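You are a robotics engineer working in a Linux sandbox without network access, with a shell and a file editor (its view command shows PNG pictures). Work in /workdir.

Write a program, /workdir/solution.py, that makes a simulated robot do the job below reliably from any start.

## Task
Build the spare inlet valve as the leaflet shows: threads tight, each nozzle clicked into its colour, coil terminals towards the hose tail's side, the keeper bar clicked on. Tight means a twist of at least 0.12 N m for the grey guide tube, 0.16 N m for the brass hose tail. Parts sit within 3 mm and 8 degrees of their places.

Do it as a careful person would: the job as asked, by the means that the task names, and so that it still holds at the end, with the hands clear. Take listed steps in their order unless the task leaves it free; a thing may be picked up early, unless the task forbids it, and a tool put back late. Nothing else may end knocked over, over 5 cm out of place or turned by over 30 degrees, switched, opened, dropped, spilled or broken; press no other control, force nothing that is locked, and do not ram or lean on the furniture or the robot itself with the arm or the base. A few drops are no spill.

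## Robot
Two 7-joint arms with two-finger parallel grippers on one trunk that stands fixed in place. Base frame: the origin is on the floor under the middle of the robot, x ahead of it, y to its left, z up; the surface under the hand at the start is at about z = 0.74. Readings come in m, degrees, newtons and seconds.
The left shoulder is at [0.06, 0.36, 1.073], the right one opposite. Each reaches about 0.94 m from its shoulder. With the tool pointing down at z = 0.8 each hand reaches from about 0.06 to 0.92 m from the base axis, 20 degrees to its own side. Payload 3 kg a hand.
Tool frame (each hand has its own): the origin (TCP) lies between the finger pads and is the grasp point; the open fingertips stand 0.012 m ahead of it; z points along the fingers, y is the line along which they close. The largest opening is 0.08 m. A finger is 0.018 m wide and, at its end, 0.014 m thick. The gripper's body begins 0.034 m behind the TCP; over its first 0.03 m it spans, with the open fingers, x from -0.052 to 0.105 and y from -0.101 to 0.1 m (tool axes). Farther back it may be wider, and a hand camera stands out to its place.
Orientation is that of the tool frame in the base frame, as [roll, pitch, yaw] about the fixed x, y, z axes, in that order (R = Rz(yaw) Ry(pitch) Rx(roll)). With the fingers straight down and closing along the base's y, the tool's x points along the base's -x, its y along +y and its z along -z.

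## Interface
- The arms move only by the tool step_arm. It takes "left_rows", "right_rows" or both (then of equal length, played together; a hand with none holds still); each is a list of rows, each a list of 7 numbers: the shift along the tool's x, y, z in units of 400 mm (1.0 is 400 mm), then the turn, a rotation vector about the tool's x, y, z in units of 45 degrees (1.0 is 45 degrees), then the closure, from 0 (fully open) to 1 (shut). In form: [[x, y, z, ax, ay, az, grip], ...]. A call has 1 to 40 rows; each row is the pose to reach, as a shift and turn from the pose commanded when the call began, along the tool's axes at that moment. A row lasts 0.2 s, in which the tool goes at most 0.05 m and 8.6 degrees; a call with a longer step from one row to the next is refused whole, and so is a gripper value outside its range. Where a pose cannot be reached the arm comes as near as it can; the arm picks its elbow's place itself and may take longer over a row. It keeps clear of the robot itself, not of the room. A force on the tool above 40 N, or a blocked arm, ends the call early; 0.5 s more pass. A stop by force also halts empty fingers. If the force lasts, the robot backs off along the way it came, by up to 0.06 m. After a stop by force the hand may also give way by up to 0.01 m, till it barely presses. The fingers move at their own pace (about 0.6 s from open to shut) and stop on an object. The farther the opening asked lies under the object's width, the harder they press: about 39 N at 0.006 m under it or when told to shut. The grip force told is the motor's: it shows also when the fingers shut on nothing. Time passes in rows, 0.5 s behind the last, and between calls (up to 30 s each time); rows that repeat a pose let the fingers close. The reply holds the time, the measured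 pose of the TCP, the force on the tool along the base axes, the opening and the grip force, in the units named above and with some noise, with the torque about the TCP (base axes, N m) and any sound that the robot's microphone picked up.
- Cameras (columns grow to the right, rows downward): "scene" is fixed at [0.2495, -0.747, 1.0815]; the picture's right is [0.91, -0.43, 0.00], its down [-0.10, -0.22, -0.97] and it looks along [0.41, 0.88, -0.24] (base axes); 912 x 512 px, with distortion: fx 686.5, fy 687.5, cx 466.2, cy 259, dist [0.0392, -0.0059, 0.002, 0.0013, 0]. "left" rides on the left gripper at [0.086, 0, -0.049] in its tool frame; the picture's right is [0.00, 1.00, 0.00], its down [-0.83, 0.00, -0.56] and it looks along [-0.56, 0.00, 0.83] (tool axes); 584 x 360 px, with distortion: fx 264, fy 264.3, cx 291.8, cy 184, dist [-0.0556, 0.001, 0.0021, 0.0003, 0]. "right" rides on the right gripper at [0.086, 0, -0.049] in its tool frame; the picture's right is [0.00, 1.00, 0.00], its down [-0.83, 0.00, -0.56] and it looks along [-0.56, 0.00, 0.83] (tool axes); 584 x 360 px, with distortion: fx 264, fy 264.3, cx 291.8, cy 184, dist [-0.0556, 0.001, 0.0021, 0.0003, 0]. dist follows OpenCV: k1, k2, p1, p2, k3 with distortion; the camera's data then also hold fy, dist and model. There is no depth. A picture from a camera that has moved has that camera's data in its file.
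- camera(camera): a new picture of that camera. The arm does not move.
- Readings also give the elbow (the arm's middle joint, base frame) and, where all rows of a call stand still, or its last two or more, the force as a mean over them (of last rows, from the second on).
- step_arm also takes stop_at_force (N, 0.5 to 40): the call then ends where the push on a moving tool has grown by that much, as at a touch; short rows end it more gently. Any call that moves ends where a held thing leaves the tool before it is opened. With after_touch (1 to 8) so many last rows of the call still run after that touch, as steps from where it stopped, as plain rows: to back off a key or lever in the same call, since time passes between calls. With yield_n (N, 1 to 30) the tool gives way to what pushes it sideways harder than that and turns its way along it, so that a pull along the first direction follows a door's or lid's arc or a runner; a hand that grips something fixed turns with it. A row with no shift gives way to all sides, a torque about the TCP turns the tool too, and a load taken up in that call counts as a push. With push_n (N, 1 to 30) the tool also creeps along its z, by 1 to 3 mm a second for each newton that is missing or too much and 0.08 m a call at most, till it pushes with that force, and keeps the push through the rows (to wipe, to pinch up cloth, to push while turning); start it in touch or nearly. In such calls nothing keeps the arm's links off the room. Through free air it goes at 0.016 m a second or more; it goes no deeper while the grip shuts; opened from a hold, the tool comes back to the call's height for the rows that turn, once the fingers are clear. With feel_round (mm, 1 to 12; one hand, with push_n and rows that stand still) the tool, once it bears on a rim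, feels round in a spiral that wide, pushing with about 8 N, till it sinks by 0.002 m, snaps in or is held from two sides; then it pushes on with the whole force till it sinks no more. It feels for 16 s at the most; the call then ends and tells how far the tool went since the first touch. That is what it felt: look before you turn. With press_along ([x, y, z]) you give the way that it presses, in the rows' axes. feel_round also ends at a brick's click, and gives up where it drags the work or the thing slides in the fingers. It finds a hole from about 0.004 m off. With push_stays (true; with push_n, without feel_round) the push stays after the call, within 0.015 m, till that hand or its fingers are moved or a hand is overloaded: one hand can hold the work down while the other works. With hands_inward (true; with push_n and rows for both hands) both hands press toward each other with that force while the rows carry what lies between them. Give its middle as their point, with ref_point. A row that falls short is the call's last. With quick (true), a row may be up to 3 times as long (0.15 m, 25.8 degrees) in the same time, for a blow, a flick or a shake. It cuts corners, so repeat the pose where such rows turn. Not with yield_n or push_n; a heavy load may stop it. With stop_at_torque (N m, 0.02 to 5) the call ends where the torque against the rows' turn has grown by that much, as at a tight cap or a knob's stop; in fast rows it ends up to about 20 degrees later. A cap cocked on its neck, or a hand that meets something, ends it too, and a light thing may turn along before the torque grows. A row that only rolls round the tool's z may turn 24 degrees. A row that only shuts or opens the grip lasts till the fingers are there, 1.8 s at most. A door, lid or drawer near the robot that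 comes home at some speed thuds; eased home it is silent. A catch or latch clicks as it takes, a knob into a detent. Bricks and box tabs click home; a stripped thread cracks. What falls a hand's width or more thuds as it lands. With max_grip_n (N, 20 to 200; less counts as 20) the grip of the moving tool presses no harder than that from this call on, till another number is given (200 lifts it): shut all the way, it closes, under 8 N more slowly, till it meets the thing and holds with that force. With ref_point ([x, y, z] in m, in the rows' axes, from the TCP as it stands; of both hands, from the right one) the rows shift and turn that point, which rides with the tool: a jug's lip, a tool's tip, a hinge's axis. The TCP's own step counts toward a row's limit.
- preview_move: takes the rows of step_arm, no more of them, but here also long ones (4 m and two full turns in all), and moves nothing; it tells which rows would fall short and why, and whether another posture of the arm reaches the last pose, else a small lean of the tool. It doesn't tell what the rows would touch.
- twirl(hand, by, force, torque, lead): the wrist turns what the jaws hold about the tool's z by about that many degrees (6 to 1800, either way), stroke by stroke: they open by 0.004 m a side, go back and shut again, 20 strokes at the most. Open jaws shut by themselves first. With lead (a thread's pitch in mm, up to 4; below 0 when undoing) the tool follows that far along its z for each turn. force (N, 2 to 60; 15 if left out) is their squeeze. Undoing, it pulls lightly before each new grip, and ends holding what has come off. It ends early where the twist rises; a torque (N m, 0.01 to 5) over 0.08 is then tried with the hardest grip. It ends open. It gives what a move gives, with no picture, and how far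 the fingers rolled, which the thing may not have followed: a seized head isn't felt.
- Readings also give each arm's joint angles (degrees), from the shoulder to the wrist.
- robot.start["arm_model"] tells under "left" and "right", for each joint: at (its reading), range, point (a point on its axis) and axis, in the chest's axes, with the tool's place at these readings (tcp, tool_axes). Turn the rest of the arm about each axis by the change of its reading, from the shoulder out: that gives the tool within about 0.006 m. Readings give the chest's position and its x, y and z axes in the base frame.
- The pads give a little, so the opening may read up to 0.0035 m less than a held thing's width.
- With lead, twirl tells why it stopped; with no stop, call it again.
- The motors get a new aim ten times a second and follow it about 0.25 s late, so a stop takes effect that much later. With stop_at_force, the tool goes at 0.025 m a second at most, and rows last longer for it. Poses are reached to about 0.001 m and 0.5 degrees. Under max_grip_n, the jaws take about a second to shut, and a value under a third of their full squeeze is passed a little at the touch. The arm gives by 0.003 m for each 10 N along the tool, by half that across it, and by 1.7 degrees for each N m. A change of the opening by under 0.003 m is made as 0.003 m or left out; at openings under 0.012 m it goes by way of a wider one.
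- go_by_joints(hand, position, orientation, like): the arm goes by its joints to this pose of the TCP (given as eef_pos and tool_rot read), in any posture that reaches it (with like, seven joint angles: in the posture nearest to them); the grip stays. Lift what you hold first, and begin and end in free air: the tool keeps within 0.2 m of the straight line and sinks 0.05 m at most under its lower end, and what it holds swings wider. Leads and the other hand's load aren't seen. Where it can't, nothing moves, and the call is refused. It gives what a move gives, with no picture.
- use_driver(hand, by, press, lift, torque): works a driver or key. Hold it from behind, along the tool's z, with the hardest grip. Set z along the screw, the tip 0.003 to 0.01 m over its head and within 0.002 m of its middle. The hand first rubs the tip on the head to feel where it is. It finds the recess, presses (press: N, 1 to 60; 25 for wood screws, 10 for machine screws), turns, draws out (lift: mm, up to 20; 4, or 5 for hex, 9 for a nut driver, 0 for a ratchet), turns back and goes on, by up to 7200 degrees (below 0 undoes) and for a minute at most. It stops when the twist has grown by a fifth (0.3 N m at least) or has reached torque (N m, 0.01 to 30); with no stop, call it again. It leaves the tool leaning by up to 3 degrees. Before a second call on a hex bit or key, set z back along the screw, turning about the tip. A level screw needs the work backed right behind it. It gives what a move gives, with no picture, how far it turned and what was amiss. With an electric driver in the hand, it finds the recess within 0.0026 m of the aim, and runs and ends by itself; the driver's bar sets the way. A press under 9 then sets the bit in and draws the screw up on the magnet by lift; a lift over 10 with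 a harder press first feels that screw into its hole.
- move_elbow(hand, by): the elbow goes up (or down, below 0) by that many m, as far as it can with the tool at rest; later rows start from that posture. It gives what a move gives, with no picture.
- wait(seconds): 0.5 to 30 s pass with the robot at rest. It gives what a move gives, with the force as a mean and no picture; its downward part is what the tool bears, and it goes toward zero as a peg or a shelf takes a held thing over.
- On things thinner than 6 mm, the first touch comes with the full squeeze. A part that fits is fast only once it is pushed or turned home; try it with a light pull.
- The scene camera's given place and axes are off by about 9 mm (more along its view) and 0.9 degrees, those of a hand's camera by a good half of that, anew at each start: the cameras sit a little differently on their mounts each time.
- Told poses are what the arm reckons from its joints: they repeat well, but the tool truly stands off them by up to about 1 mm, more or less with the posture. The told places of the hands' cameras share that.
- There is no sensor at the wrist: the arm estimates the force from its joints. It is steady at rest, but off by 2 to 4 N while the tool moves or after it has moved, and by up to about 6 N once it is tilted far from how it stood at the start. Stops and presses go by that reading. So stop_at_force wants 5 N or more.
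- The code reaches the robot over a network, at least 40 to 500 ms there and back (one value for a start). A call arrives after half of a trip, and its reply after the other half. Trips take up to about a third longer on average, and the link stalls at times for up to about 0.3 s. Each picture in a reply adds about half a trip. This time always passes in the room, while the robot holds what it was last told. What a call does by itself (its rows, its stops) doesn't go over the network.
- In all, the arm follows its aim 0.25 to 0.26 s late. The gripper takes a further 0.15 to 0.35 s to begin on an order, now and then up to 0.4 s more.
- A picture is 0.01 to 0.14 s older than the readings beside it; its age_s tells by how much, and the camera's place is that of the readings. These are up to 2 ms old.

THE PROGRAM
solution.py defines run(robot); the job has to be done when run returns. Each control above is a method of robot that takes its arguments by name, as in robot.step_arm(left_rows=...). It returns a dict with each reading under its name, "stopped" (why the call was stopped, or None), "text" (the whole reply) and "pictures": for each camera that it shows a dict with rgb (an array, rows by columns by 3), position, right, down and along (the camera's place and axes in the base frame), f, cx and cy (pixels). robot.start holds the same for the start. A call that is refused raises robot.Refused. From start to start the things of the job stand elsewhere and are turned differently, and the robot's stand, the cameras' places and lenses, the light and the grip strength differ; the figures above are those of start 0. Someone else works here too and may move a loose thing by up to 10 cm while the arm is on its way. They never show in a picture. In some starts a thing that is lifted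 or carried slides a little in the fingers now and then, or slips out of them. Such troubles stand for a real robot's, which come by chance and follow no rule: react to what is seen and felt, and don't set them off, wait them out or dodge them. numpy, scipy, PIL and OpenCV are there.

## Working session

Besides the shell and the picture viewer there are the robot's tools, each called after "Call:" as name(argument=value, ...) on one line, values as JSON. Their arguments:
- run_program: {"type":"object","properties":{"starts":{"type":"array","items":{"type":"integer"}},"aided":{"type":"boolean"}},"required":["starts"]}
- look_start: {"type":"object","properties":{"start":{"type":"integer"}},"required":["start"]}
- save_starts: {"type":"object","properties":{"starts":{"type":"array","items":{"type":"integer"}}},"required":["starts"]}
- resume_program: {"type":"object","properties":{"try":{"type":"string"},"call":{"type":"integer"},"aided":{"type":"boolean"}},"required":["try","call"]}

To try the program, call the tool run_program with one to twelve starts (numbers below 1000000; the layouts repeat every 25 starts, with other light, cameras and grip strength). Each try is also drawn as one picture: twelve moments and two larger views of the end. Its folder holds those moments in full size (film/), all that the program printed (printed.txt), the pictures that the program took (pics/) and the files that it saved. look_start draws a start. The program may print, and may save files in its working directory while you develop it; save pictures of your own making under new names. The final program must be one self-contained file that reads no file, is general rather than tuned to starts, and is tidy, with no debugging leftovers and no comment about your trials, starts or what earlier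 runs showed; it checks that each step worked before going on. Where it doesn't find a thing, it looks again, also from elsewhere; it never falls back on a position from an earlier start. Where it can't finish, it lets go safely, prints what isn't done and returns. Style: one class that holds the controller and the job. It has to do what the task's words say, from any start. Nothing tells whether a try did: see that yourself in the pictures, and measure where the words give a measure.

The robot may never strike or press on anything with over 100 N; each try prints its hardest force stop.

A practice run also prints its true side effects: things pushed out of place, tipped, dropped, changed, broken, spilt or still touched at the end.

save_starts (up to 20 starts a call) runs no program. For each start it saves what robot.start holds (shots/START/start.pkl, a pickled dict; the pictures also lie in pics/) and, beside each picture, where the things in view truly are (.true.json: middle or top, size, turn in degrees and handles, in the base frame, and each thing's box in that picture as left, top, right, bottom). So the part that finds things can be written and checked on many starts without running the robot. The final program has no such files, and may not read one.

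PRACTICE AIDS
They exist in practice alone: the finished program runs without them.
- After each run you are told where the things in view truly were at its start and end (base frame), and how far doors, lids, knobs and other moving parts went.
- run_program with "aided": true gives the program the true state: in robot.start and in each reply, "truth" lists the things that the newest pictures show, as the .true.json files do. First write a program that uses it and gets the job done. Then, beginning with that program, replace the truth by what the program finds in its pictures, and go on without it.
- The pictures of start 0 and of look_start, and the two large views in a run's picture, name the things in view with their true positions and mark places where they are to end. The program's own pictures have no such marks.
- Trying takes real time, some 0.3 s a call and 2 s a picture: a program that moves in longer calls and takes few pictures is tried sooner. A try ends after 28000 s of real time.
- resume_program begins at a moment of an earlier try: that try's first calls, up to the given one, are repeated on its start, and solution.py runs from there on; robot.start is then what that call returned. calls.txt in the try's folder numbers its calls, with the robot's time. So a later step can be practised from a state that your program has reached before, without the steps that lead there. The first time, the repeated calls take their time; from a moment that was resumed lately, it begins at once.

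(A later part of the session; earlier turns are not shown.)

```bash
cd /workdir; ls dev; cat dev/cfg.json; wc -l dev/p*.py
```

```text
__pycache__
ba.py
base.py
build.py
cal2.pkl
cal2b.pkl
cal2c.pkl
cals.pkl
cfg.json
data.py
lg.sh
m_body.py
m_dots.py
m_fing.py
m_parts.py
m_parts2.py
meas.py
p1.py
p2.py
p3.py
pr1.py
rec.py
rj.py
rv.py
sol.py
t_all.py
t_cal.py
t_col.py
t_det.py
t_dim.py
t_lab.py
t_leaf.py
t_leaf2.py
t_one.py
t_plan.py
t_post.py
t_show.py
t_why.py
view.py
wrap.py
{"state":"/workdir/runs/012_start0/rec/state86.pkl","probe":"/workdir/dev/pr1.py"}
  755 dev/p1.py
  199 dev/p2.py
  681 dev/p3.py
   20 dev/pr1.py
 1655 total
```

```bash
cd /workdir; cat dev/p1.py
```

```text
"""Builds the spare inlet valve with two arms and their hand cameras.

Lengths are in millimetres, angles in degrees, and poses are 4 x 4 matrices in the base frame.
A part's own frame has its origin under its foot and z along its axis as it sits in the valve.
The valve's frame has its origin on the mat under the middle of the seats and x towards the inlet.
"""
import itertools
from collections import Counter
from types import SimpleNamespace as Record

import cv2
import numpy as np
from numpy.linalg import inv, norm
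from scipy.optimize import least_squares
from scipy.spatial import KDTree
from scipy.spatial.transform import Rotation

DBG=0
X, Y, Z = np.eye(3)
SIDE = {"left": 1, "right": -1}
OTHER = {"left": "right", "right": "left"}


# ---------------------------------------------------------------- poses

def shift(x=0.0, y=0.0, z=0.0):
    pose = np.eye(4)
    pose[:3, 3] = x, y, z
    return pose


def turn(axis, degrees=1.0):
    pose = np.eye(4)
    pose[:3, :3] = cv2.Rodrigues(np.radians(degrees) * np.asarray(axis, float))[0]
    return pose


def carry(pose, points):
    return np.asarray(points) @ pose[:3, :3].T + pose[:3, 3]


def nudged(pose, step):
    """The pose after a shift (step[:3]) and a turn about its origin (step[3:]), in outer axes."""
    result = turn(step[3:]) @ pose
    result[:3, 3] = pose[:3, 3] + step[:3]
    return result


def offset(start, end):
    """The step that nudges start to end."""
    spin = Rotation.from_matrix(end[:3, :3] @ start[:3, :3].T).as_rotvec(degrees=True)
    return np.r_[end[:3, 3] - start[:3, 3], spin]


def unit(vectors):
    return vectors / (norm(vectors, axis=-1, keepdims=True) + 1e-12)


def bearing(vector):
    return np.degrees(np.arctan2(vector[1], vector[0]))


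def angle(a, b):
    return np.degrees(np.arctan2(norm(np.cross(a, b)), np.dot(a, b)))


def wrapped(degrees):
    return (degrees + 180) % 360 - 180


DOWN = turn(Y, 180)


# ---------------------------------------------------------------- shapes

RED, BRICK, ORANGE, YELLOW, GREEN, BLUE, GREY, STEEL, PALE, MAT, DARK = (1 << bit for bit in range(11))
WARM = RED | BRICK | ORANGE | YELLOW
HUES = WARM | GREEN | BLUE
RING = np.array([[np.cos(a), np.sin(a), 0] for a in np.linspace(0, 2 * np.pi, 24, endpoint=False)])


def block(xs, ys, zs, colour=0):
    low, high = np.sort([xs, ys, zs]).T.astype(float)
    corners = np.array(list(itertools.product(xs, ys, zs)), float)
    return Record(low=low, high=high, radius=0, corners=corners, colour=colour)


def cylinder(radius, zs, colour=0, at=(0, 0), bore=0, floor=-np.inf):
    solid = block((at[0] - radius, at[0] + radius), (at[1] - radius, at[1] + radius), zs, colour)
    solid.radius, solid.at, solid.bore, solid.floor = radius, np.array(at, float), bore, floor
    solid.corners = np.vstack([radius * RING + [*at, z] for z in zs])
    return solid


ROW = (78, 26, -26, -78)
PORT_X, INLET_X = -40, 52
BODY = [block((-15.6, 15.6), (-92.3, 92.3), (0.8, 21.2)),
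        cylinder(14.5, (0, 20.7), at=(INLET_X, 0)),
        cylinder(12.9, (20.7, 35.1), at=(INLET_X, 0), bore=10.1, floor=21.6)] + [
    solid for y in ROW for solid in (
        cylinder(13.8, (22.5, 35.2), at=(0, y), bore=10.4, floor=27.8),
        cylinder(2.8, (27.8, 27.9), at=(0, y)),
        cylinder(7.6, (0, 12.5), at=(PORT_X, y)),
        cylinder(8.7, (12.5, 22.2), HUES, at=(PORT_X, y)),
        cylinder(6.3, (22.2, 34), at=(PORT_X, y), bore=4.3, floor=22))]
BOARD = block((-164, 102), (-307, 307), (-11, 0))
MAT_MIDDLE, MAT_HALF = np.array([-30, 0]), np.array([131, 306.3])
FIXTURES = ([block((-28, 28), (side * 88, side * 110), (0, 12), WARM) for side in (1, -1)]
            + [block((-135, -95), (side * 48, side * 56), (0, 8), WARM) for side in (1, -1)]
            + [block((-135, 40), (-277, -253), (0, 15), WARM)])


def skin_of(shape, pitch=3):
    """Points spread over a shape's surface."""
    points = []
    for solid in shape:
        xs, ys, zs = (np.linspace(low, high, int((high - low) / pitch) + 2)
                      for low, high in zip(solid.low, solid.high))
        if solid.radius:
            points += [radius * RING[::1 + (radius < 7)] + [*solid.at, z] for z in zs
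                       for radius in (np.arange(solid.radius, 0, -5) if z in zs[[0, -1]] else [solid.radius])]
        else:
            grid = np.stack(np.meshgrid(xs, ys, zs), -1).reshape(-1, 3)
            points.append(grid[((grid == solid.low) | (grid == solid.high)).any(1)])
    return np.vstack(points)


def kind_of(name, colour, middle, shape, top, foot=(), turns=range(0, 360, 15)):
    """A kind of part.

    It is sought by a colour whose middle lies at a height on its axis. It is gripped at the top height to be
    fitted, and at one of the foot heights to be handed over. The turns about its axis leave it as it was.
    """
    skin = skin_of(shape, 2)
    return Record(name=name, colour=colour, middle=middle, shape=shape, top=top, foot=foot, turns=turns,
                  skin=skin, size=norm(skin - middle * Z, axis=1).max(), length=skin[:, 2].max())


STRAINER = kind_of("strainer", ORANGE, 13,
                   [cylinder(9.8, (0, 8.5)), cylinder(9.8, (8.5, 12), ORANGE), cylinder(4, (12, 28), ORANGE)],
                   top=28, foot=(3, 0))
TAIL = kind_of("hose tail", YELLOW, 13,
               [cylinder(16.5, (0, 16), YELLOW), cylinder(7.6, (16, 40), YELLOW, bore=5.4)],
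               top=33, foot=(7, 3))
PLUNGER = kind_of("plunger", BRICK, 2, [cylinder(9.8, (0, 4.5), BRICK), cylinder(4, (4.5, 27), STEEL)],
                  top=25, foot=(0, -2.5, 2.5))
TUBE = kind_of("guide tube", GREY, 15, [cylinder(17.4, (0, 15), GREY), cylinder(6, (15, 56), GREY)],
               top=47, foot=(7, 2, -2, 14))
NOZZLES = [kind_of(name + " nozzle", colour, 12, [cylinder(3.6, (0, 8.5), colour), cylinder(7, (8.5, 19.5), colour)],
                   top=20, foot=(-3, -5))
           for name, colour in (("red", RED), ("yellow", YELLOW), ("green", GREEN), ("blue", BLUE))]
COIL = kind_of("coil", BLUE, 14.5,
               [cylinder(16.4, (0, 29), BLUE, bore=6.8), block((14, 21.8), (-8.7, 8.7), (7.5, 20.5), BLUE),
                block((21.8, 30), (4.3, 5.5), (11, 17), YELLOW), block((21.8, 30), (-5.5, -4.3), (11, 17), YELLOW),
                block((-11.8, -11.7), (-11.5, 11.5), (7.6, 19.8), PALE)],
               top=28, foot=(2, -4), turns=[0])
BAR = kind_of("keeper bar", GREY, 4,
              [block((-11, 11), (-92, 92), (0, 8.5), GREY)] + [cylinder(7.4, (8.5, 8.6), GREY, at=(0, y)) for y in ROW],
              top=9, turns=[0, 180])
KINDS = [BAR, COIL, TUBE, TAIL, STRAINER, PLUNGER, *NOZZLES]


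def pads(opening):
    return [block((-9, 9), (side * opening / 2, side * (opening / 2 + 9)), (-5, 9.4)) for side in (1, -1)]


def fingers(opening):
    return [block((-half, half), (side * opening / 2, side * (opening / 2 + thick)), zs) for side in (1, -1)
            for half, thick, zs in ((9.2, 14, (-2, 12.2)), (10, 19, (-14, -2)), (10.5, 27, (-40, -14)))]


def outline(shape, eye):
    """Points on the edges of a shape as seen from the eye, and the way each edge runs there."""
    points, ways = [], []
    for solid in shape:
        size = solid.high - solid.low
        if solid.radius:
            rims = [(solid.radius, solid.low[2]), (solid.radius, solid.high[2])]
            if solid.bore:
                rims.append((solid.bore, solid.high[2]))
                if solid.floor < solid.low[2]:
                    rims.append((solid.bore, solid.low[2]))
            for radius, z in rims:
                points.append(radius * RING + [*solid.at, z])
                ways.append(np.cross(Z, RING))
            towards = eye[:2] - solid.at
            spread = np.degrees(np.arccos(min(solid.radius / norm(towards), 1)))
            lines = [(turn(Z, bearing(towards) + side * spread)[:3, 0] * solid.radius
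                      + [*solid.at, solid.low[2]], 2) for side in (1, -1)]
        else:
            lines = [(corner, k) for corner in solid.corners for k in range(3) if corner[k] == solid.low[k]]
        for start, k in lines:
            count = int(np.clip(size[k] / 2, 0, 16))
            way = np.eye(3)[k]
            points.append(start + np.outer((np.arange(count) + 1) / (count + 1), way * size[k]))
            ways.append(np.tile(way, (count, 1)))
    return np.vstack(points), np.vstack(ways)


def screened(shape, eye, points, slack=0.15):
    """Which of the points the shape hides from the eye."""
    sight = points - eye + 1e-9

    def between(k, low, high):
        a, b = (low - eye[k]) / sight[:, k], (high - eye[k]) / sight[:, k]
        return np.minimum(a, b), np.maximum(a, b)

    def within(radius, at):
        start = eye[:2] - at
        a, b = (sight[:, :2] ** 2).sum(1), sight[:, :2] @ start
        root = np.sqrt(np.maximum(b * b - a * (start @ start - radius ** 2), 0))
        return (-b - root) / a, (-b + root) / a

    def common(*spans):
        return np.max([span[0] for span in spans], 0), np.min([span[1] for span in spans], 0)

    hidden = np.zeros(len(points), bool)
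    for solid in shape:
        if solid.radius:
            spans = [within(solid.radius - slack, solid.at), between(2, solid.low[2], solid.high[2] - slack)]
        else:
            spans = [between(k, solid.low[k] + slack, solid.high[k] - slack) for k in range(3)]
        enter, leave = np.clip(common(*spans), 0, 1)
        hit = leave > enter + 1e-5
        if solid.radius and solid.bore:
            hollow = common(within(solid.bore + slack, solid.at),
                            between(2, solid.floor - slack, solid.high[2] + 1))
            hit &= (hollow[0] > enter) | (hollow[1] < leave)
        hidden |= hit
    return hidden


# ---------------------------------------------------------------- pictures

def camera_pose(picture):
    pose = shift(*1000 * np.asarray(picture["position"]))
    axes = np.transpose([picture["right"], picture["down"], picture["along"]])
    pose[:3, :3] = Rotation.from_matrix(axes).as_matrix()
    return pose


def straightened(picture):
    """The picture without its distortion, and its camera matrix."""
    lens = np.array([[picture["f"], 0, picture["cx"]], [0, picture["fy"], picture["cy"]], [0, 0, 1]])
    maps = cv2.initUndistortRectifyMap(lens, np.asarray(picture["dist"]), None, lens,
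                                       picture["rgb"].shape[1::-1], cv2.CV_32FC1)
    rgb = np.asarray(picture["rgb"], np.float32)
    return cv2.remap(rgb, *maps, cv2.INTER_CUBIC, borderMode=cv2.BORDER_REPLICATE), lens


def table_colour(rgb):
    pixels = rgb[:250].reshape(-1, 3)
    low, high = np.percentile(pixels.sum(1), (85, 98))
    return pixels[(pixels.sum(1) >= low) & (pixels.sum(1) <= high)].mean(0)


def colour_bits(rgb, white):
    """For each pixel, one bit for every colour that it may have."""
    smooth = np.maximum(cv2.GaussianBlur(rgb, (0, 0), 0.7) / np.float32(white), 0)
    red, green, blue = np.log(smooth + 0.04).transpose(2, 0, 1)
    warm, cool, light = red - green, blue - green, smooth.max(2)
    hue, depth = np.degrees(np.arctan2(cool, warm)), np.hypot(warm, cool)
    tint = light - smooth.min(2)
    inner = (tint > 0.36 * cv2.dilate(tint, np.ones((5, 5)))) | (depth > 0.6)
    tests = {colour: inner & (hue > low) & (hue < high) & (depth > least) for colour, low, high, least in (
        (RED, -8, 20, 0.2), (BRICK, -30, -3, 0.16), (ORANGE, -68, -26, 0.42),
        (YELLOW, -105, -64, 0.2), (GREEN, -160, -120, 0.22), (BLUE, 92, 145, 0.2))}
    near_blue = cv2.dilate(np.uint8(tests[BLUE] & (depth > 0.3)), np.ones((5, 5))) > 0
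    tests[RED] |= tests[BRICK] & (cv2.dilate(np.uint8(tests[RED] & (depth > 0.7)), np.ones((7, 7))) > 0)
    tests[GREY] = (cool > np.where(light < 0.2, -0.04, 0.042)) & (warm > -0.11) & (depth < 0.22) & ~near_blue
    tests[STEEL] = (abs(cool) < 0.08) & (abs(warm) < 0.09) & (light < 0.55)
    tests[PALE] = (depth < 0.14) & (warm > -0.1) & (light > 0.3)
    tests[MAT] = (warm < -0.11) & (warm > -0.45) & (cool < 0.06) & (cool > -0.25) & (light < 0.6)
    tests[DARK] = smooth[..., 0] < 0.5 * cv2.dilate(smooth[..., 0], np.ones((31, 31)))
    return sum(test * np.uint16(colour) for colour, test in tests.items())


def eye_of(view):
    return view.tool @ view.mount


def projection(view):
    return view.lens @ inv(eye_of(view))[:3]


def project(view, points):
    matrix = projection(view)
    image = np.asarray(points) @ matrix[:, :3].T + matrix[:, 3]
    return image[..., :2] / np.maximum(image[..., 2:], 5)


def on_plane(view, pixels, height):
    """Where the sight lines through the pixels meet a level plane."""
    eye = eye_of(view)
    sight = np.c_[pixels, np.ones(len(pixels))] @ (eye[:3, :3] @ inv(view.lens)).T
    return eye[:3, 3] + sight * (height - eye[2, 3]) / np.minimum(sight[:, 2:], -0.05)


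def paint(canvas, view, shape, pose, value, grow=0):
    for solid in shape:
        hull = cv2.convexHull(np.int32(np.round(project(view, carry(pose, solid.corners)))))
        cv2.fillConvexPoly(canvas, hull, value)
        if grow:
            cv2.polylines(canvas, [hull], True, value, 2 * grow)


def open_pixels(view, things=(), grow=2):
    """The pixels that show neither the fingers nor any of the things."""
    clear = np.ones(view.rgb.shape[:2], np.uint8)
    for shape, pose in [(fingers(view.opening), view.tool), *things]:
        paint(clear, view, shape, pose, 0, grow)
    return clear


def edge_offsets(view, pixels, normals, reach):
    """How far along each normal the nearest clear edge lies, and how clear it is."""
    steps = np.arange(-reach - 1, reach + 1.01, 0.25)
    profile = 0
    for aside in (-0.7, 0, 0.7):
        spots = (pixels + aside * normals[:, ::-1] * [1, -1])[:, None] + steps[:, None] * normals[:, None]
        profile = profile + cv2.remap(view.smooth, np.float32(spots), None, cv2.INTER_CUBIC) / 3
    slope, steps = norm(profile[:, 4:] - profile[:, :-4], axis=2), steps[3:-3]
    before, here, after = slope[:, :-2], slope[:, 1:-1], slope[:, 2:]
    merit = ((here >= before) & (here > after)) * here * np.exp(-0.8 * (steps / reach) ** 2)
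    best = np.arange(len(pixels)), merit.argmax(1)
    bend = np.minimum(before[best] - 2 * here[best] + after[best], -1e-6)
    found = steps[best[1]] + np.clip(0.125 * (before[best] - after[best]) / bend, -0.25, 0.25)
    return found, (merit[best] > 0) * np.clip((here[best] - 3) / 10, 0, 1)


def edge_terms(view, shape, pose, screens, reach):
    """A shape's visible edge points, with the pull that the picture has on each.

    Returns the points, the pixels that each moves per millimetre, its offset and its weight.
    """
    eye = eye_of(view)
    points, ways = outline(shape, carry(inv(pose), eye[:3, 3]))
    points, ways = carry(pose, points), ways @ pose[:3, :3].T
    pixels = project(view, points)
    keep = ((pixels > 6) & (pixels < np.subtract(view.rgb.shape[1::-1], 7))).all(1)
    for screen, at in [(shape, pose), *screens]:
        keep[keep] = ~screened(screen, carry(inv(at), eye[:3, 3]), carry(inv(at), points[keep]))
< truncated lines 343-481 >
...lours = np.array(list({solid.colour for solid in shape}), np.uint16)
    weights = np.where(colours == kind.colour, 1, 0.6)
    scores, areas = np.zeros((len(poses), len(moves))), np.zeros((len(poses), 2))
    for view, clear in windows:
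        eye = eye_of(view)
        zoom = max((middle - eye[:3, 3]) @ eye[:3, 2], 30) / view.lens[0, 0] / cell
        outlines = [zoom * project(view, solid.corners @ turns + places) for solid in shape]
        every = np.concatenate(outlines, 1).reshape(-1, 2)
        low = every.min(0)
        size = np.minimum(np.ptp(every, axis=0), 250).astype(int) + 2
        slides = zoom * (project(view, middle + moves) - project(view, middle))
        rim = int(min(abs(slides).max(), 100)) + 1
        crop = np.c_[np.eye(2) * zoom, rim - low], tuple(size + 2 * rim)
        bits, seen = (cv2.warpAffine(layer, *crop, flags=cv2.INTER_NEAREST) for layer in (view.bits, clear))
        gains = np.float32(np.where(bits[..., None] & colours, weights, -0.6 * weights) * seen[..., None])
        for n, order in enumerate(np.argsort(-norm(middles - eye[:3, 3], axis=2))):
            canvas = np.zeros(size[::-1], np.uint16)
            for k in order:
                hull = cv2.convexHull(np.int32(8 * (outlines[k][n] - low)))
                cv2.fillConvexPoly(canvas, hull, shape[k].colour, cv2.LINE_8, 3)
            matches = cv2.matchTemplate(gains, np.float32(canvas[..., None] == colours), cv2.TM_CCORR)
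            scores[n] += cv2.remap(matches, np.float32(slides + rim)[None], None, cv2.INTER_LINEAR)[0]
            main = (canvas == kind.colour) & (seen[rim:-rim, rim:-rim] > 0)
            areas[n] += np.count_nonzero(bits[rim:-rim, rim:-rim][main] & kind.colour), main.sum()
    return scores * cell ** 2, areas[:, 0] / np.maximum(areas[:, 1], 60 / cell ** 2)


def share_covered(kind, pose, windows):
    """The area by which the pictures bear a part's colours out, and which share of the part that is."""
    scores, shares = cover(kind, [pose], windows, kind.size / 60)
    return scores[0, 0], shares[0]


def attitudes(kind):
    """The ways in which a part may stand, lean or lie."""
    if kind is BAR:
        return [turn(Z, yaw) for yaw in range(-90, 90, 6)]
    tilts, spins = ((0, 25, 90), range(0, 360, 45)) if kind is COIL else ((0, 25, 75, 90, 105, 120, 180), [0])
    return [turn(Z, yaw) @ turn(Y, tilt) @ turn(Z, spin) for tilt in tilts
            for yaw in (range(0, 360, 30 if kind is not COIL else 45) if tilt % 180 else [0]) for spin in spins]


def headroom(points, board):
    """How far the lowest of the points stands above the ground."""
    return (points[:, 2] - ground_at(board, points)).min()


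def footing(kind, pose, board):
    """From 1 for a part that rests on the ground to 0 for one far above or below it."""
    gap = headroom(carry(pose, kind.skin), board)
    return 0.8 + 0.2 / (1 + (gap / 3) ** 2) if gap > 0 else 1 / (1 + (gap / 8) ** 2)


def search_pose(kind, spot, windows, board):
    """The few poses near a spot in which a part's shape best covers its colours in the pictures."""
    down = shift(z=-kind.middle)

    def best_of(poses, cells, reach, count):
        cell = kind.size / cells
        steps = np.linspace(-reach, reach, 2 * min(int(reach / cell), 12) + 1)
        moves = np.array(list(itertools.product(steps, steps, steps[abs(steps) < 14])))
        scores = cover(kind, np.array(poses) @ down, windows, cell, moves)[0]
        poses = [shift(*moves[row.argmax()]) @ pose for pose, row in zip(poses, scores)]
        merits = [row.max() * footing(kind, pose @ down, board) for pose, row in zip(poses, scores)]
        return [poses[k] for k in np.argsort(merits)[::-1][:count]]

    found = []
    for pose in best_of([shift(*spot) @ attitude for attitude in attitudes(kind)], 18,
                        kind.size * (1 if kind is BAR else 0.5), 3):
        for degrees, cells in ((14, 24), (7, 32)):
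            axes = [Z / 3] if kind is BAR else pose[:3, :3].T[:2 + (kind is COIL)]
            tips = itertools.product((0, -degrees, degrees), repeat=len(axes))
            pose, = best_of([nudged(pose, np.r_[0, 0, 0, np.dot(tip, axes)]) for tip in tips],
                            cells, kind.size * degrees / 70, 1)
        found.append(pose @ down)
    return found


def locate(kind, pose, views, things, spans, doubt, frame=np.eye(4)):
    """Finds a part near a pose: by its colours within (least, most) shifts along a frame's axes, then by its edges.

    Returns the pose and the share of the part that its colours bear out.
    """
    windows = [window(view, things, middle_of(kind, pose), kind.colour) for view in views]
    moves = np.array(list(itertools.product(*(np.arange(low, high + 0.5) for low, high in spans)))) @ frame[:3, :3].T
    scores = cover(kind, [pose], windows, kind.size / 60, moves)[0][0]
    pose = shift(*moves[np.argmax(scores - 0.004 * abs(scores).max() * norm(moves, axis=1))]) @ pose
    pose, support = refine(kind.shape, pose, sights_of(views, things), doubt, (3, 2.5, 2, 1.5, 1.5, 1.5), frame)
    if DBG: locate.support = support
    return pose, share_covered(kind, pose, windows)[1]


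LEVELS = np.array([-5, 2, 8, 15, 25, 35, 45])
CELLS = np.stack(np.meshgrid(LEVELS, np.arange(-480, 480, 2), np.arange(-230, 300, 2), indexing="ij")[::-1], -1,
                 dtype=np.float32)


def colour_cloud(views, things, board, colour):
    """Which cells over the table most pictures show in a colour that none of the things explains."""
    seen, found = np.zeros((2, *CELLS.shape[:3]), np.uint8)
    rows, columns = np.float32(np.indices(CELLS.shape[1:3]))
    for view in views:
        shown = np.uint8(view.bits & colour > 0) & open_pixels(view, mimics(things, colour))
        marked = open_pixels(view, things) + 2 * shown
        for k, corner in enumerate(CELLS[:, 0, 0]):
            matrix = projection(view) @ board @ np.c_[[2, 0, 0, 0], [0, 2, 0, 0], [*corner, 1]]
            layer = cv2.warpPerspective(marked, matrix, rows.shape[::-1], flags=cv2.WARP_INVERSE_MAP)
            a, b, c = np.float32(matrix[2])
            layer *= abs(a * columns + b * rows + c - 215) < 215
            seen[k] += layer > 0
            found[k] += layer > 1
    return (found >= 2) & (found >= 0.66 * seen)


def ground_at(board, points):
    """The height of the mat or the table under each point."""
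    spots = carry(inv(board), points)[..., :2]
    on_board = ((spots >= BOARD.low[:2]) & (spots <= BOARD.high[:2])).all(-1)
    return board[2, 3] + np.where(on_board, 0, BOARD.low[2])


def middle_of(kind, pose):
    return carry(pose, kind.middle * Z)


def tilt_of(pose):
    return angle(pose[:3, 2], Z)


def best_windows(views, things, point, colour, count=4):
    """The nearest views that have the point in plain sight, each with its clear pixels."""
    chosen = []
    for view in sorted(views, key=lambda view: norm(eye_of(view)[:3, 3] - point)):
        column, row = np.int32(project(view, point))
        if 8 < column < view.rgb.shape[1] - 8 and 8 < row < view.rgb.shape[0] - 8 and len(chosen) < count:
            clear = window(view, things, point, colour)[1]
            if clear[row - 6:row + 7, column - 6:column + 7].mean() > 0.5:
                chosen.append((view, clear))
    return chosen


def settle(kind, pose, windows, things, board):
    """Fits a rough pose to the edges, and sets it on the ground if it is near that."""
    sights = sights_of([view for view, _ in windows], things)
    pose, support = refine(kind.shape, pose, sights, [2, 2, 2, 8, 8, 8], (3, 2.5, 2, 1.5, 1.5, 1.5))
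    if kind is COIL and tilt_of(pose) > 120:
        pose = pose @ COIL_OVER
    if tilt_of(pose) < (14 if kind is PLUNGER else 8):
        middle = middle_of(kind, pose)
        height = ground_at(board, pose[:3, 3]) if kind is not BAR else pose[2, 3]
        height = min((height, board[2, 3]), key=lambda level: abs(level - pose[2, 3]))
        if abs(height - pose[2, 3]) < 3:
            pose = shift(*middle[:2], height) @ turn(Z, bearing(pose[:3, 0]))
            return refine(kind.shape, pose, sights, [2, 2, 0.1, 1e-3, 1e-3, 8])
    gap = headroom(carry(pose, kind.skin), board)
    return (shift(z=-gap) @ pose if -2.5 < gap < 1.5 else pose), support


def identify(kinds, spot, windows, things, board, guesses=()):
    """The part that best explains the pictures of a spot, or None."""
    best = None
    for kind in kinds if len(windows) > 1 else []:
        rough = search_pose(kind, spot, windows, board) + list(guesses)
        if kind is PLUNGER:
            rough.append(rough[0] @ shift(z=kind.shape[0].high[2]) @ turn(X, 180))
        for pose in rough:
            if share_covered(kind, pose, windows)[1] > 0.45:
                pose, support = settle(kind, pose, windows, things, board)
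                area, share = share_covered(kind, pose, windows)
                merit = area * (0.2 + support) * footing(kind, pose, board)
                if DBG>1: print('    ',kind.name,round(area),round(share,2),round(support,2),round(footing(kind,pose,board),2),round(tilt_of(pose)),round(bearing(pose[:,2])))
                if share > 0.6 and support > 0.2 and (best is None or merit > best.merit):
                    best = Record(kind=kind, pose=pose, seat=None, moves=0, merit=merit, share=share, support=support)
    return best


def find_parts(views, things, board):
    """The parts on the table, other than the known things."""
    things, parts = list(things), []
    for colour in dict.fromkeys(kind.colour for kind in KINDS):
        cloud, blanks = colour_cloud(views, things, board, colour), 0
        while blanks < 6:
            mass = cv2.GaussianBlur(np.float32(cloud.sum(0)), (0, 0), 3)
            peak = np.unravel_index(mass.argmax(), mass.shape)
            if mass[peak] < 0.12:
                break
            near = norm(CELLS[0, ..., :2] - CELLS[0][peak][:2], axis=-1) < 14
            spot = carry(board, CELLS[cloud & near].mean(0))
            part = identify([kind for kind in KINDS if kind.colour == colour], spot,
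                            best_windows(views, things, spot, colour), things, board)
            if DBG: print(colour, mass[peak].round(2), spot.round(), part and (part.kind.name, "%.2f %.2f"%(part.share,part.support)))
            cloud &= ~near
            if part:
                parts.append(part)
                things.append((part.kind.shape, part.pose))
                cloud &= colour_cloud(views, things, board, colour)
            else:
                blanks += 1
    return parts


def distance(shape, points):
    """How far each point lies outside a shape."""
    gaps = []
    for solid in shape:
        beyond = np.maximum(solid.low - points, points - solid.high)
        if solid.radius:
            beyond = np.stack([norm(points[..., :2] - solid.at, axis=-1) - solid.radius, beyond[..., 2]], -1)
        gaps.append(norm(np.maximum(beyond, 0), axis=-1) + np.minimum(beyond.max(-1), 0))
    return np.min(gaps, 0)


COIL_OVER = shift(z=29) @ turn(X, 180)
LEAFLET = [block((0, 6), (-216, 216), (0, 310), HUES | GREY)]
LEAFLET_LEAN = 30
LEAFLET_DARK = [(-54, 41), (-72, 41), (-102, 41), (-132, 41), (-152, 41), (-102, 71),
                (141, 76), (128, 79), (116, 66), (102, 72), (90, 58), (76, 65), (63, 50)]
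LEAFLET_LIGHT = [(-35, 41), (-172, 41), (-70, 64), (-135, 64), (-72, 20), (-102, 20), (-132, 20),
                 (166, 72), (38, 52), (70, 80), (130, 22), (105, 88), (20, 40)]


def find_leaflet(views, board):
    """The leaflet's pose behind the mat, from the two dark drawings along its foot, or None."""
    marks = np.array([(0, y, z) for y, z in LEAFLET_DARK + LEAFLET_LIGHT])
    wanted = np.float32([1] * len(LEAFLET_DARK) + [-1] * len(LEAFLET_LIGHT))
    feet = np.array([(x, y, BOARD.low[2]) for x in range(120, 250, 4) for y in range(-180, 180, 5)])
    darkness = [cv2.GaussianBlur(np.float32(view.bits & DARK > 0), (0, 0), 2) * open_pixels(view) for view in views]
    best, found = 6, None
    for yaw in range(-18, 19, 2):
        attitude = turn(Z, yaw) @ turn(Y, LEAFLET_LEAN)
        points = carry(board, feet[:, None] + carry(attitude, marks))
        scores = sum(cv2.remap(dark, np.float32(project(view, points)), None, cv2.INTER_NEAREST) @ wanted
                     for view, dark in zip(views, darkness))
        if scores.max() > best:
            best, found = scores.max(), board @ shift(*feet[scores.argmax()]) @ attitude
    if DBG: print('leaflet', best)
    return found


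def port_nozzles(views, body):
    """The kinds of nozzle in the order of the ports, from the colours of the ports' collars."""
    votes = np.zeros((4, 4))
    for view, (port, y) in itertools.product(views, enumerate(ROW)):
        collar = np.vstack([8.8 * RING + [PORT_X, y, z] for z in (15, 19)])
        collar = collar[~screened(BODY, carry(inv(body) @ eye_of(view), [0, 0, 0]), collar)]
        pixels = np.float32(project(view, carry(body, collar)))
        bits = cv2.remap(view.bits, pixels[None], None, cv2.INTER_NEAREST) if len(pixels) else np.zeros(0, int)
        votes[port] += [np.count_nonzero(bits & kind.colour) for kind in NOZZLES]
    return [NOZZLES[k] for k in max(itertools.permutations(range(4)), key=lambda order: votes[range(4), order].sum())]


def hidden_share(part, things, eye):
    """The share of a part that the things hide from the eye."""
    points = carry(part.pose, part.kind.skin[::7])
    return np.any([screened(shape, carry(inv(pose), eye), carry(inv(pose), points)) for shape, pose in things], 0).mean()


def label_vote(view, pose):
    """How much better a coil's label reads the right way up than upside down, or 0 if it doesn't show."""
    if angle(carry(inv(pose), eye_of(view)[:3, 3])[:2] @ np.eye(2, 3), -X) > 45:
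        return 0
    ink = np.zeros((44, 72), np.float32)
    for word, left, right, top in (("230", 9, 42, 2), ("V", 48, 63, 2), ("50", 9, 31, 25), ("Hz", 37, 62, 25)):
        glyphs = cv2.putText(np.zeros((80, 200), np.uint8), word, (5, 60), cv2.FONT_HERSHEY_SIMPLEX, 2, 255, 7)
        x, y, width, height = cv2.boundingRect(glyphs)
        ink[top:top + 15, left:right] = cv2.resize(glyphs[y:y + height, x:x + width], (right - left, 15),
                                                   interpolation=cv2.INTER_AREA)
    label = (16.5 * np.array([turn(Z, degrees)[:3, 0] for degrees in np.linspace(135, 225, 104)])
             + np.linspace(22, 7.5, 58)[:, None, None] * Z)
    light = cv2.remap(view.rgb, np.float32(project(view, carry(pose, label))), None, cv2.INTER_CUBIC).sum(2)
    light = np.log(np.maximum(light, np.percentile(light[8:-8, 20:-20], 2)).clip(0) + 10)
    light, text = (cv2.GaussianBlur(image, (0, 0), blur) - cv2.GaussianBlur(image, (0, 0), 6)
                   for image, blur in ((light, 0.5), (-ink, 1.8)))
    upright, over = (cv2.matchTemplate(light, way, cv2.TM_CCOEFF_NORMED).max() for way in (text, cv2.flip(text, -1)))
    return upright - over if max(upright, over) > 0.5 else 0
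```

```bash
cd /workdir; sed -n 343,482p dev/p1.py
```

```text
    points, ways, pixels = points[keep], ways[keep], pixels[keep]
    if not len(points):
        return points, points, np.zeros(0), np.zeros(0)
    normals = (project(view, points + 0.1 * ways) - pixels)[:, ::-1] * [1, -1]
    normals /= norm(normals, axis=1, keepdims=True) + 1e-12
    pulls = np.transpose([((project(view, points + 0.01 * axis) - pixels) * normals).sum(1) * 100
                          for axis in np.eye(3)])
    offsets, weights = edge_offsets(view, pixels, normals, reach)
    return points, pulls, offsets, weights / (1 + (offsets / (0.3 * reach)) ** 2)


def levers(points, pulls, origin):
    """Pixels per step of nudged() for points that turn about the origin."""
    return np.c_[pulls, np.radians(np.cross(points - origin, pulls))]


def rough_board(views, height):
    """The valve's frame from the smallest rectangle round the mat."""
    spots = []
    for view in views:
        mat = cv2.morphologyEx(np.uint8(view.bits & MAT > 0) & open_pixels(view, grow=10),
                               cv2.MORPH_OPEN, np.ones((7, 7)))
        contours = [c[:, 0] for c in cv2.findContours(mat, cv2.RETR_EXTERNAL, cv2.CHAIN_APPROX_NONE)[0]]
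        if contours:
            spots.append(on_plane(view, max(contours, key=cv2.contourArea), height)[:, :2])
    if not spots:
        return None
    middle, size, yaw = cv2.minAreaRect(np.float32(np.vstack(spots)))
    if abs(min(size) - 2 * MAT_HALF[0]) > 60 or abs(max(size) - 2 * MAT_HALF[1]) > 90:
        return None
    yaw = (yaw + 90 * (size[0] > size[1]) + 90) % 180 - 90
    return shift(*middle, height) @ turn(Z, yaw) @ shift(*-MAT_MIDDLE)


def calibrate_on_mat(views, board):
    """Moves one camera's mount until the mat's border is a true rectangle in all of its views."""
    mount, told = views[0].mount, views[0].mount.copy()

    def beyond(view, pixels, frame):
        spots = carry(inv(frame), on_plane(view, pixels, frame[2, 3]))[:, :2]
        return (abs(spots - MAT_MIDDLE) - MAT_HALF).max(1)

    borders = []
    for view in views:
        mat = cv2.morphologyEx(np.uint8(view.bits & MAT > 0), cv2.MORPH_OPEN, np.ones((3, 3)))
        contours = cv2.findContours(mat, cv2.RETR_EXTERNAL, cv2.CHAIN_APPROX_NONE)[0]
        pixels = np.vstack([c[::3, 0] for c in contours if len(c) > 150] or [np.zeros((0, 2), int)])
        clear = cv2.erode(open_pixels(view, grow=14), np.ones((5, 5)), borderValue=0)
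        borders.append(pixels[(clear[pixels[:, 1], pixels[:, 0]] > 0) & (abs(beyond(view, pixels, board)) < 30)])

    grains = [abs(beyond(view, pixels + [1, 0], board) - beyond(view, pixels, board)
                  + 1j * (beyond(view, pixels + [0, 1], board) - beyond(view, pixels, board))) + 0.1
              for view, pixels in zip(views, borders)]

    def placed(values):
        mount[:] = nudged(told, values[:6])
        return nudged(board, np.r_[values[6:8], 0, 0, 0, values[8]])

    def misfit(values):
        frame = placed(values)
        misses = [beyond(view, pixels, frame) / grain + values[9]
                  for view, pixels, grain in zip(views, borders, grains)]
        return np.concatenate(misses + [values[:6] / [10, 10, 10, 1, 1, 1]])

    values = np.zeros(10)
    for scale in (8, 2, 0.7):
        values = least_squares(misfit, values, loss="cauchy", f_scale=scale).x
    if DBG: print(values[9])
    return placed(values)


def calibrate_on_body(views, body, reaches=(6, 5, 4, 3, 3, 2, 2, 2, 1.5, 1.5, 1.5)):
    """Refines one camera's mount and the body's pose on the edges of the body and the finger pads."""
    mount = views[0].mount
    damping = np.diag([0.5] * 3 + [5] * 3 + [0.5] * 3 + [1e9, 1e9, 5])
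    for reach in reaches:
        slopes, offsets, weights = [], [], []
        for view in views:
            jaws = [(fingers(view.opening), view.tool)]
            for shape, pose, screens in ((BODY, body, jaws), (pads(view.opening), view.tool, [])):
                points, pulls, found, trust = edge_terms(view, shape, pose, screens, reach)
                own = -levers(carry(inv(view.tool), points), pulls @ view.tool[:3, :3], mount[:3, 3])
                slopes.append(np.c_[own, levers(points, pulls, body[:3, 3]) * (shape is BODY)])
                offsets.append(found)
                weights.append(trust * (1 if shape is BODY else 0.3))
        slopes, offsets, weights = np.vstack(slopes), np.concatenate(offsets), np.concatenate(weights)
        step = np.linalg.solve(slopes.T @ (slopes * weights[:, None]) + damping, slopes.T @ (weights * offsets))
        mount[:] = nudged(mount, step[:6])
        body = nudged(body, step[6:])
    return body, weights.mean()


def refine(shape, guess, sights, doubt, reaches=(2.5, 2, 1.5, 1.5, 1.5), frame=np.eye(4)):
    """Fits a pose to the edges in some (view, screens) pairs, within a doubt about the guess along a frame's axes.

    Returns the pose and how well the edges bear it out, from 0 to 1.
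    """
    axes = np.kron(np.eye(2), frame[:3, :3])
    pose, stiffness = guess, axes / np.square(doubt) @ axes.T
    for reach in reaches:
        points, pulls, offsets, weights = map(np.concatenate, zip(*[
            edge_terms(view, shape, pose, screens, reach) for view, screens in sights]))
        if len(points) < 12:
            return pose, 0.0
        slopes = levers(points, pulls, pose[:3, 3])
        step = np.linalg.solve(slopes.T @ (slopes * weights[:, None]) + stiffness,
                               slopes.T @ (weights * offsets) - stiffness @ offset(guess, pose))
        pose = nudged(pose, step)
    return pose, weights.mean()


def sights_of(views, things):
    return [(view, [(fingers(view.opening), view.tool), *things]) for view in views]


def mimics(things, colour):
    """The solids among the things that could be taken for something of a colour."""
    return [([solid], pose) for shape, pose in things for solid in shape
            if solid.colour & (WARM if colour & WARM else colour)]


def window(view, things, point, colour):
    """A view, with the pixels in which none of the things hides or mimics something of a colour at a point."""
    ends = np.array([point, point + 5 * unit(eye_of(view)[:3, 3] - point)])
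    nearer = [([solid], pose) for shape, pose in things for solid in shape
              if np.diff(distance([solid], carry(inv(pose), ends))) < 0]
    return view, open_pixels(view, nearer + mimics(things, colour), grow=1)


def cover(kind, poses, windows, cell, moves=np.zeros((1, 3))):
    """How well a shape covers its colours in some (view, clear pixels) pairs.

    Returns the right less the wrong area for each pose and each move of it, and the whole area for each pose.
    """
    shape, poses = [solid for solid in kind.shape if solid.colour], np.asarray(poses)
    turns, places = poses[:, :3, :3].transpose(0, 2, 1), poses[:, None, :3, 3]
    middles = np.array([(solid.low + solid.high) / 2 for solid in shape]) @ turns + places
    middle = middles.mean((0, 1))
    colours = np.array(list({solid.colour for solid in shape}), np.uint16)
    weights = np.where(colours == kind.colour, 1, 0.6)
```

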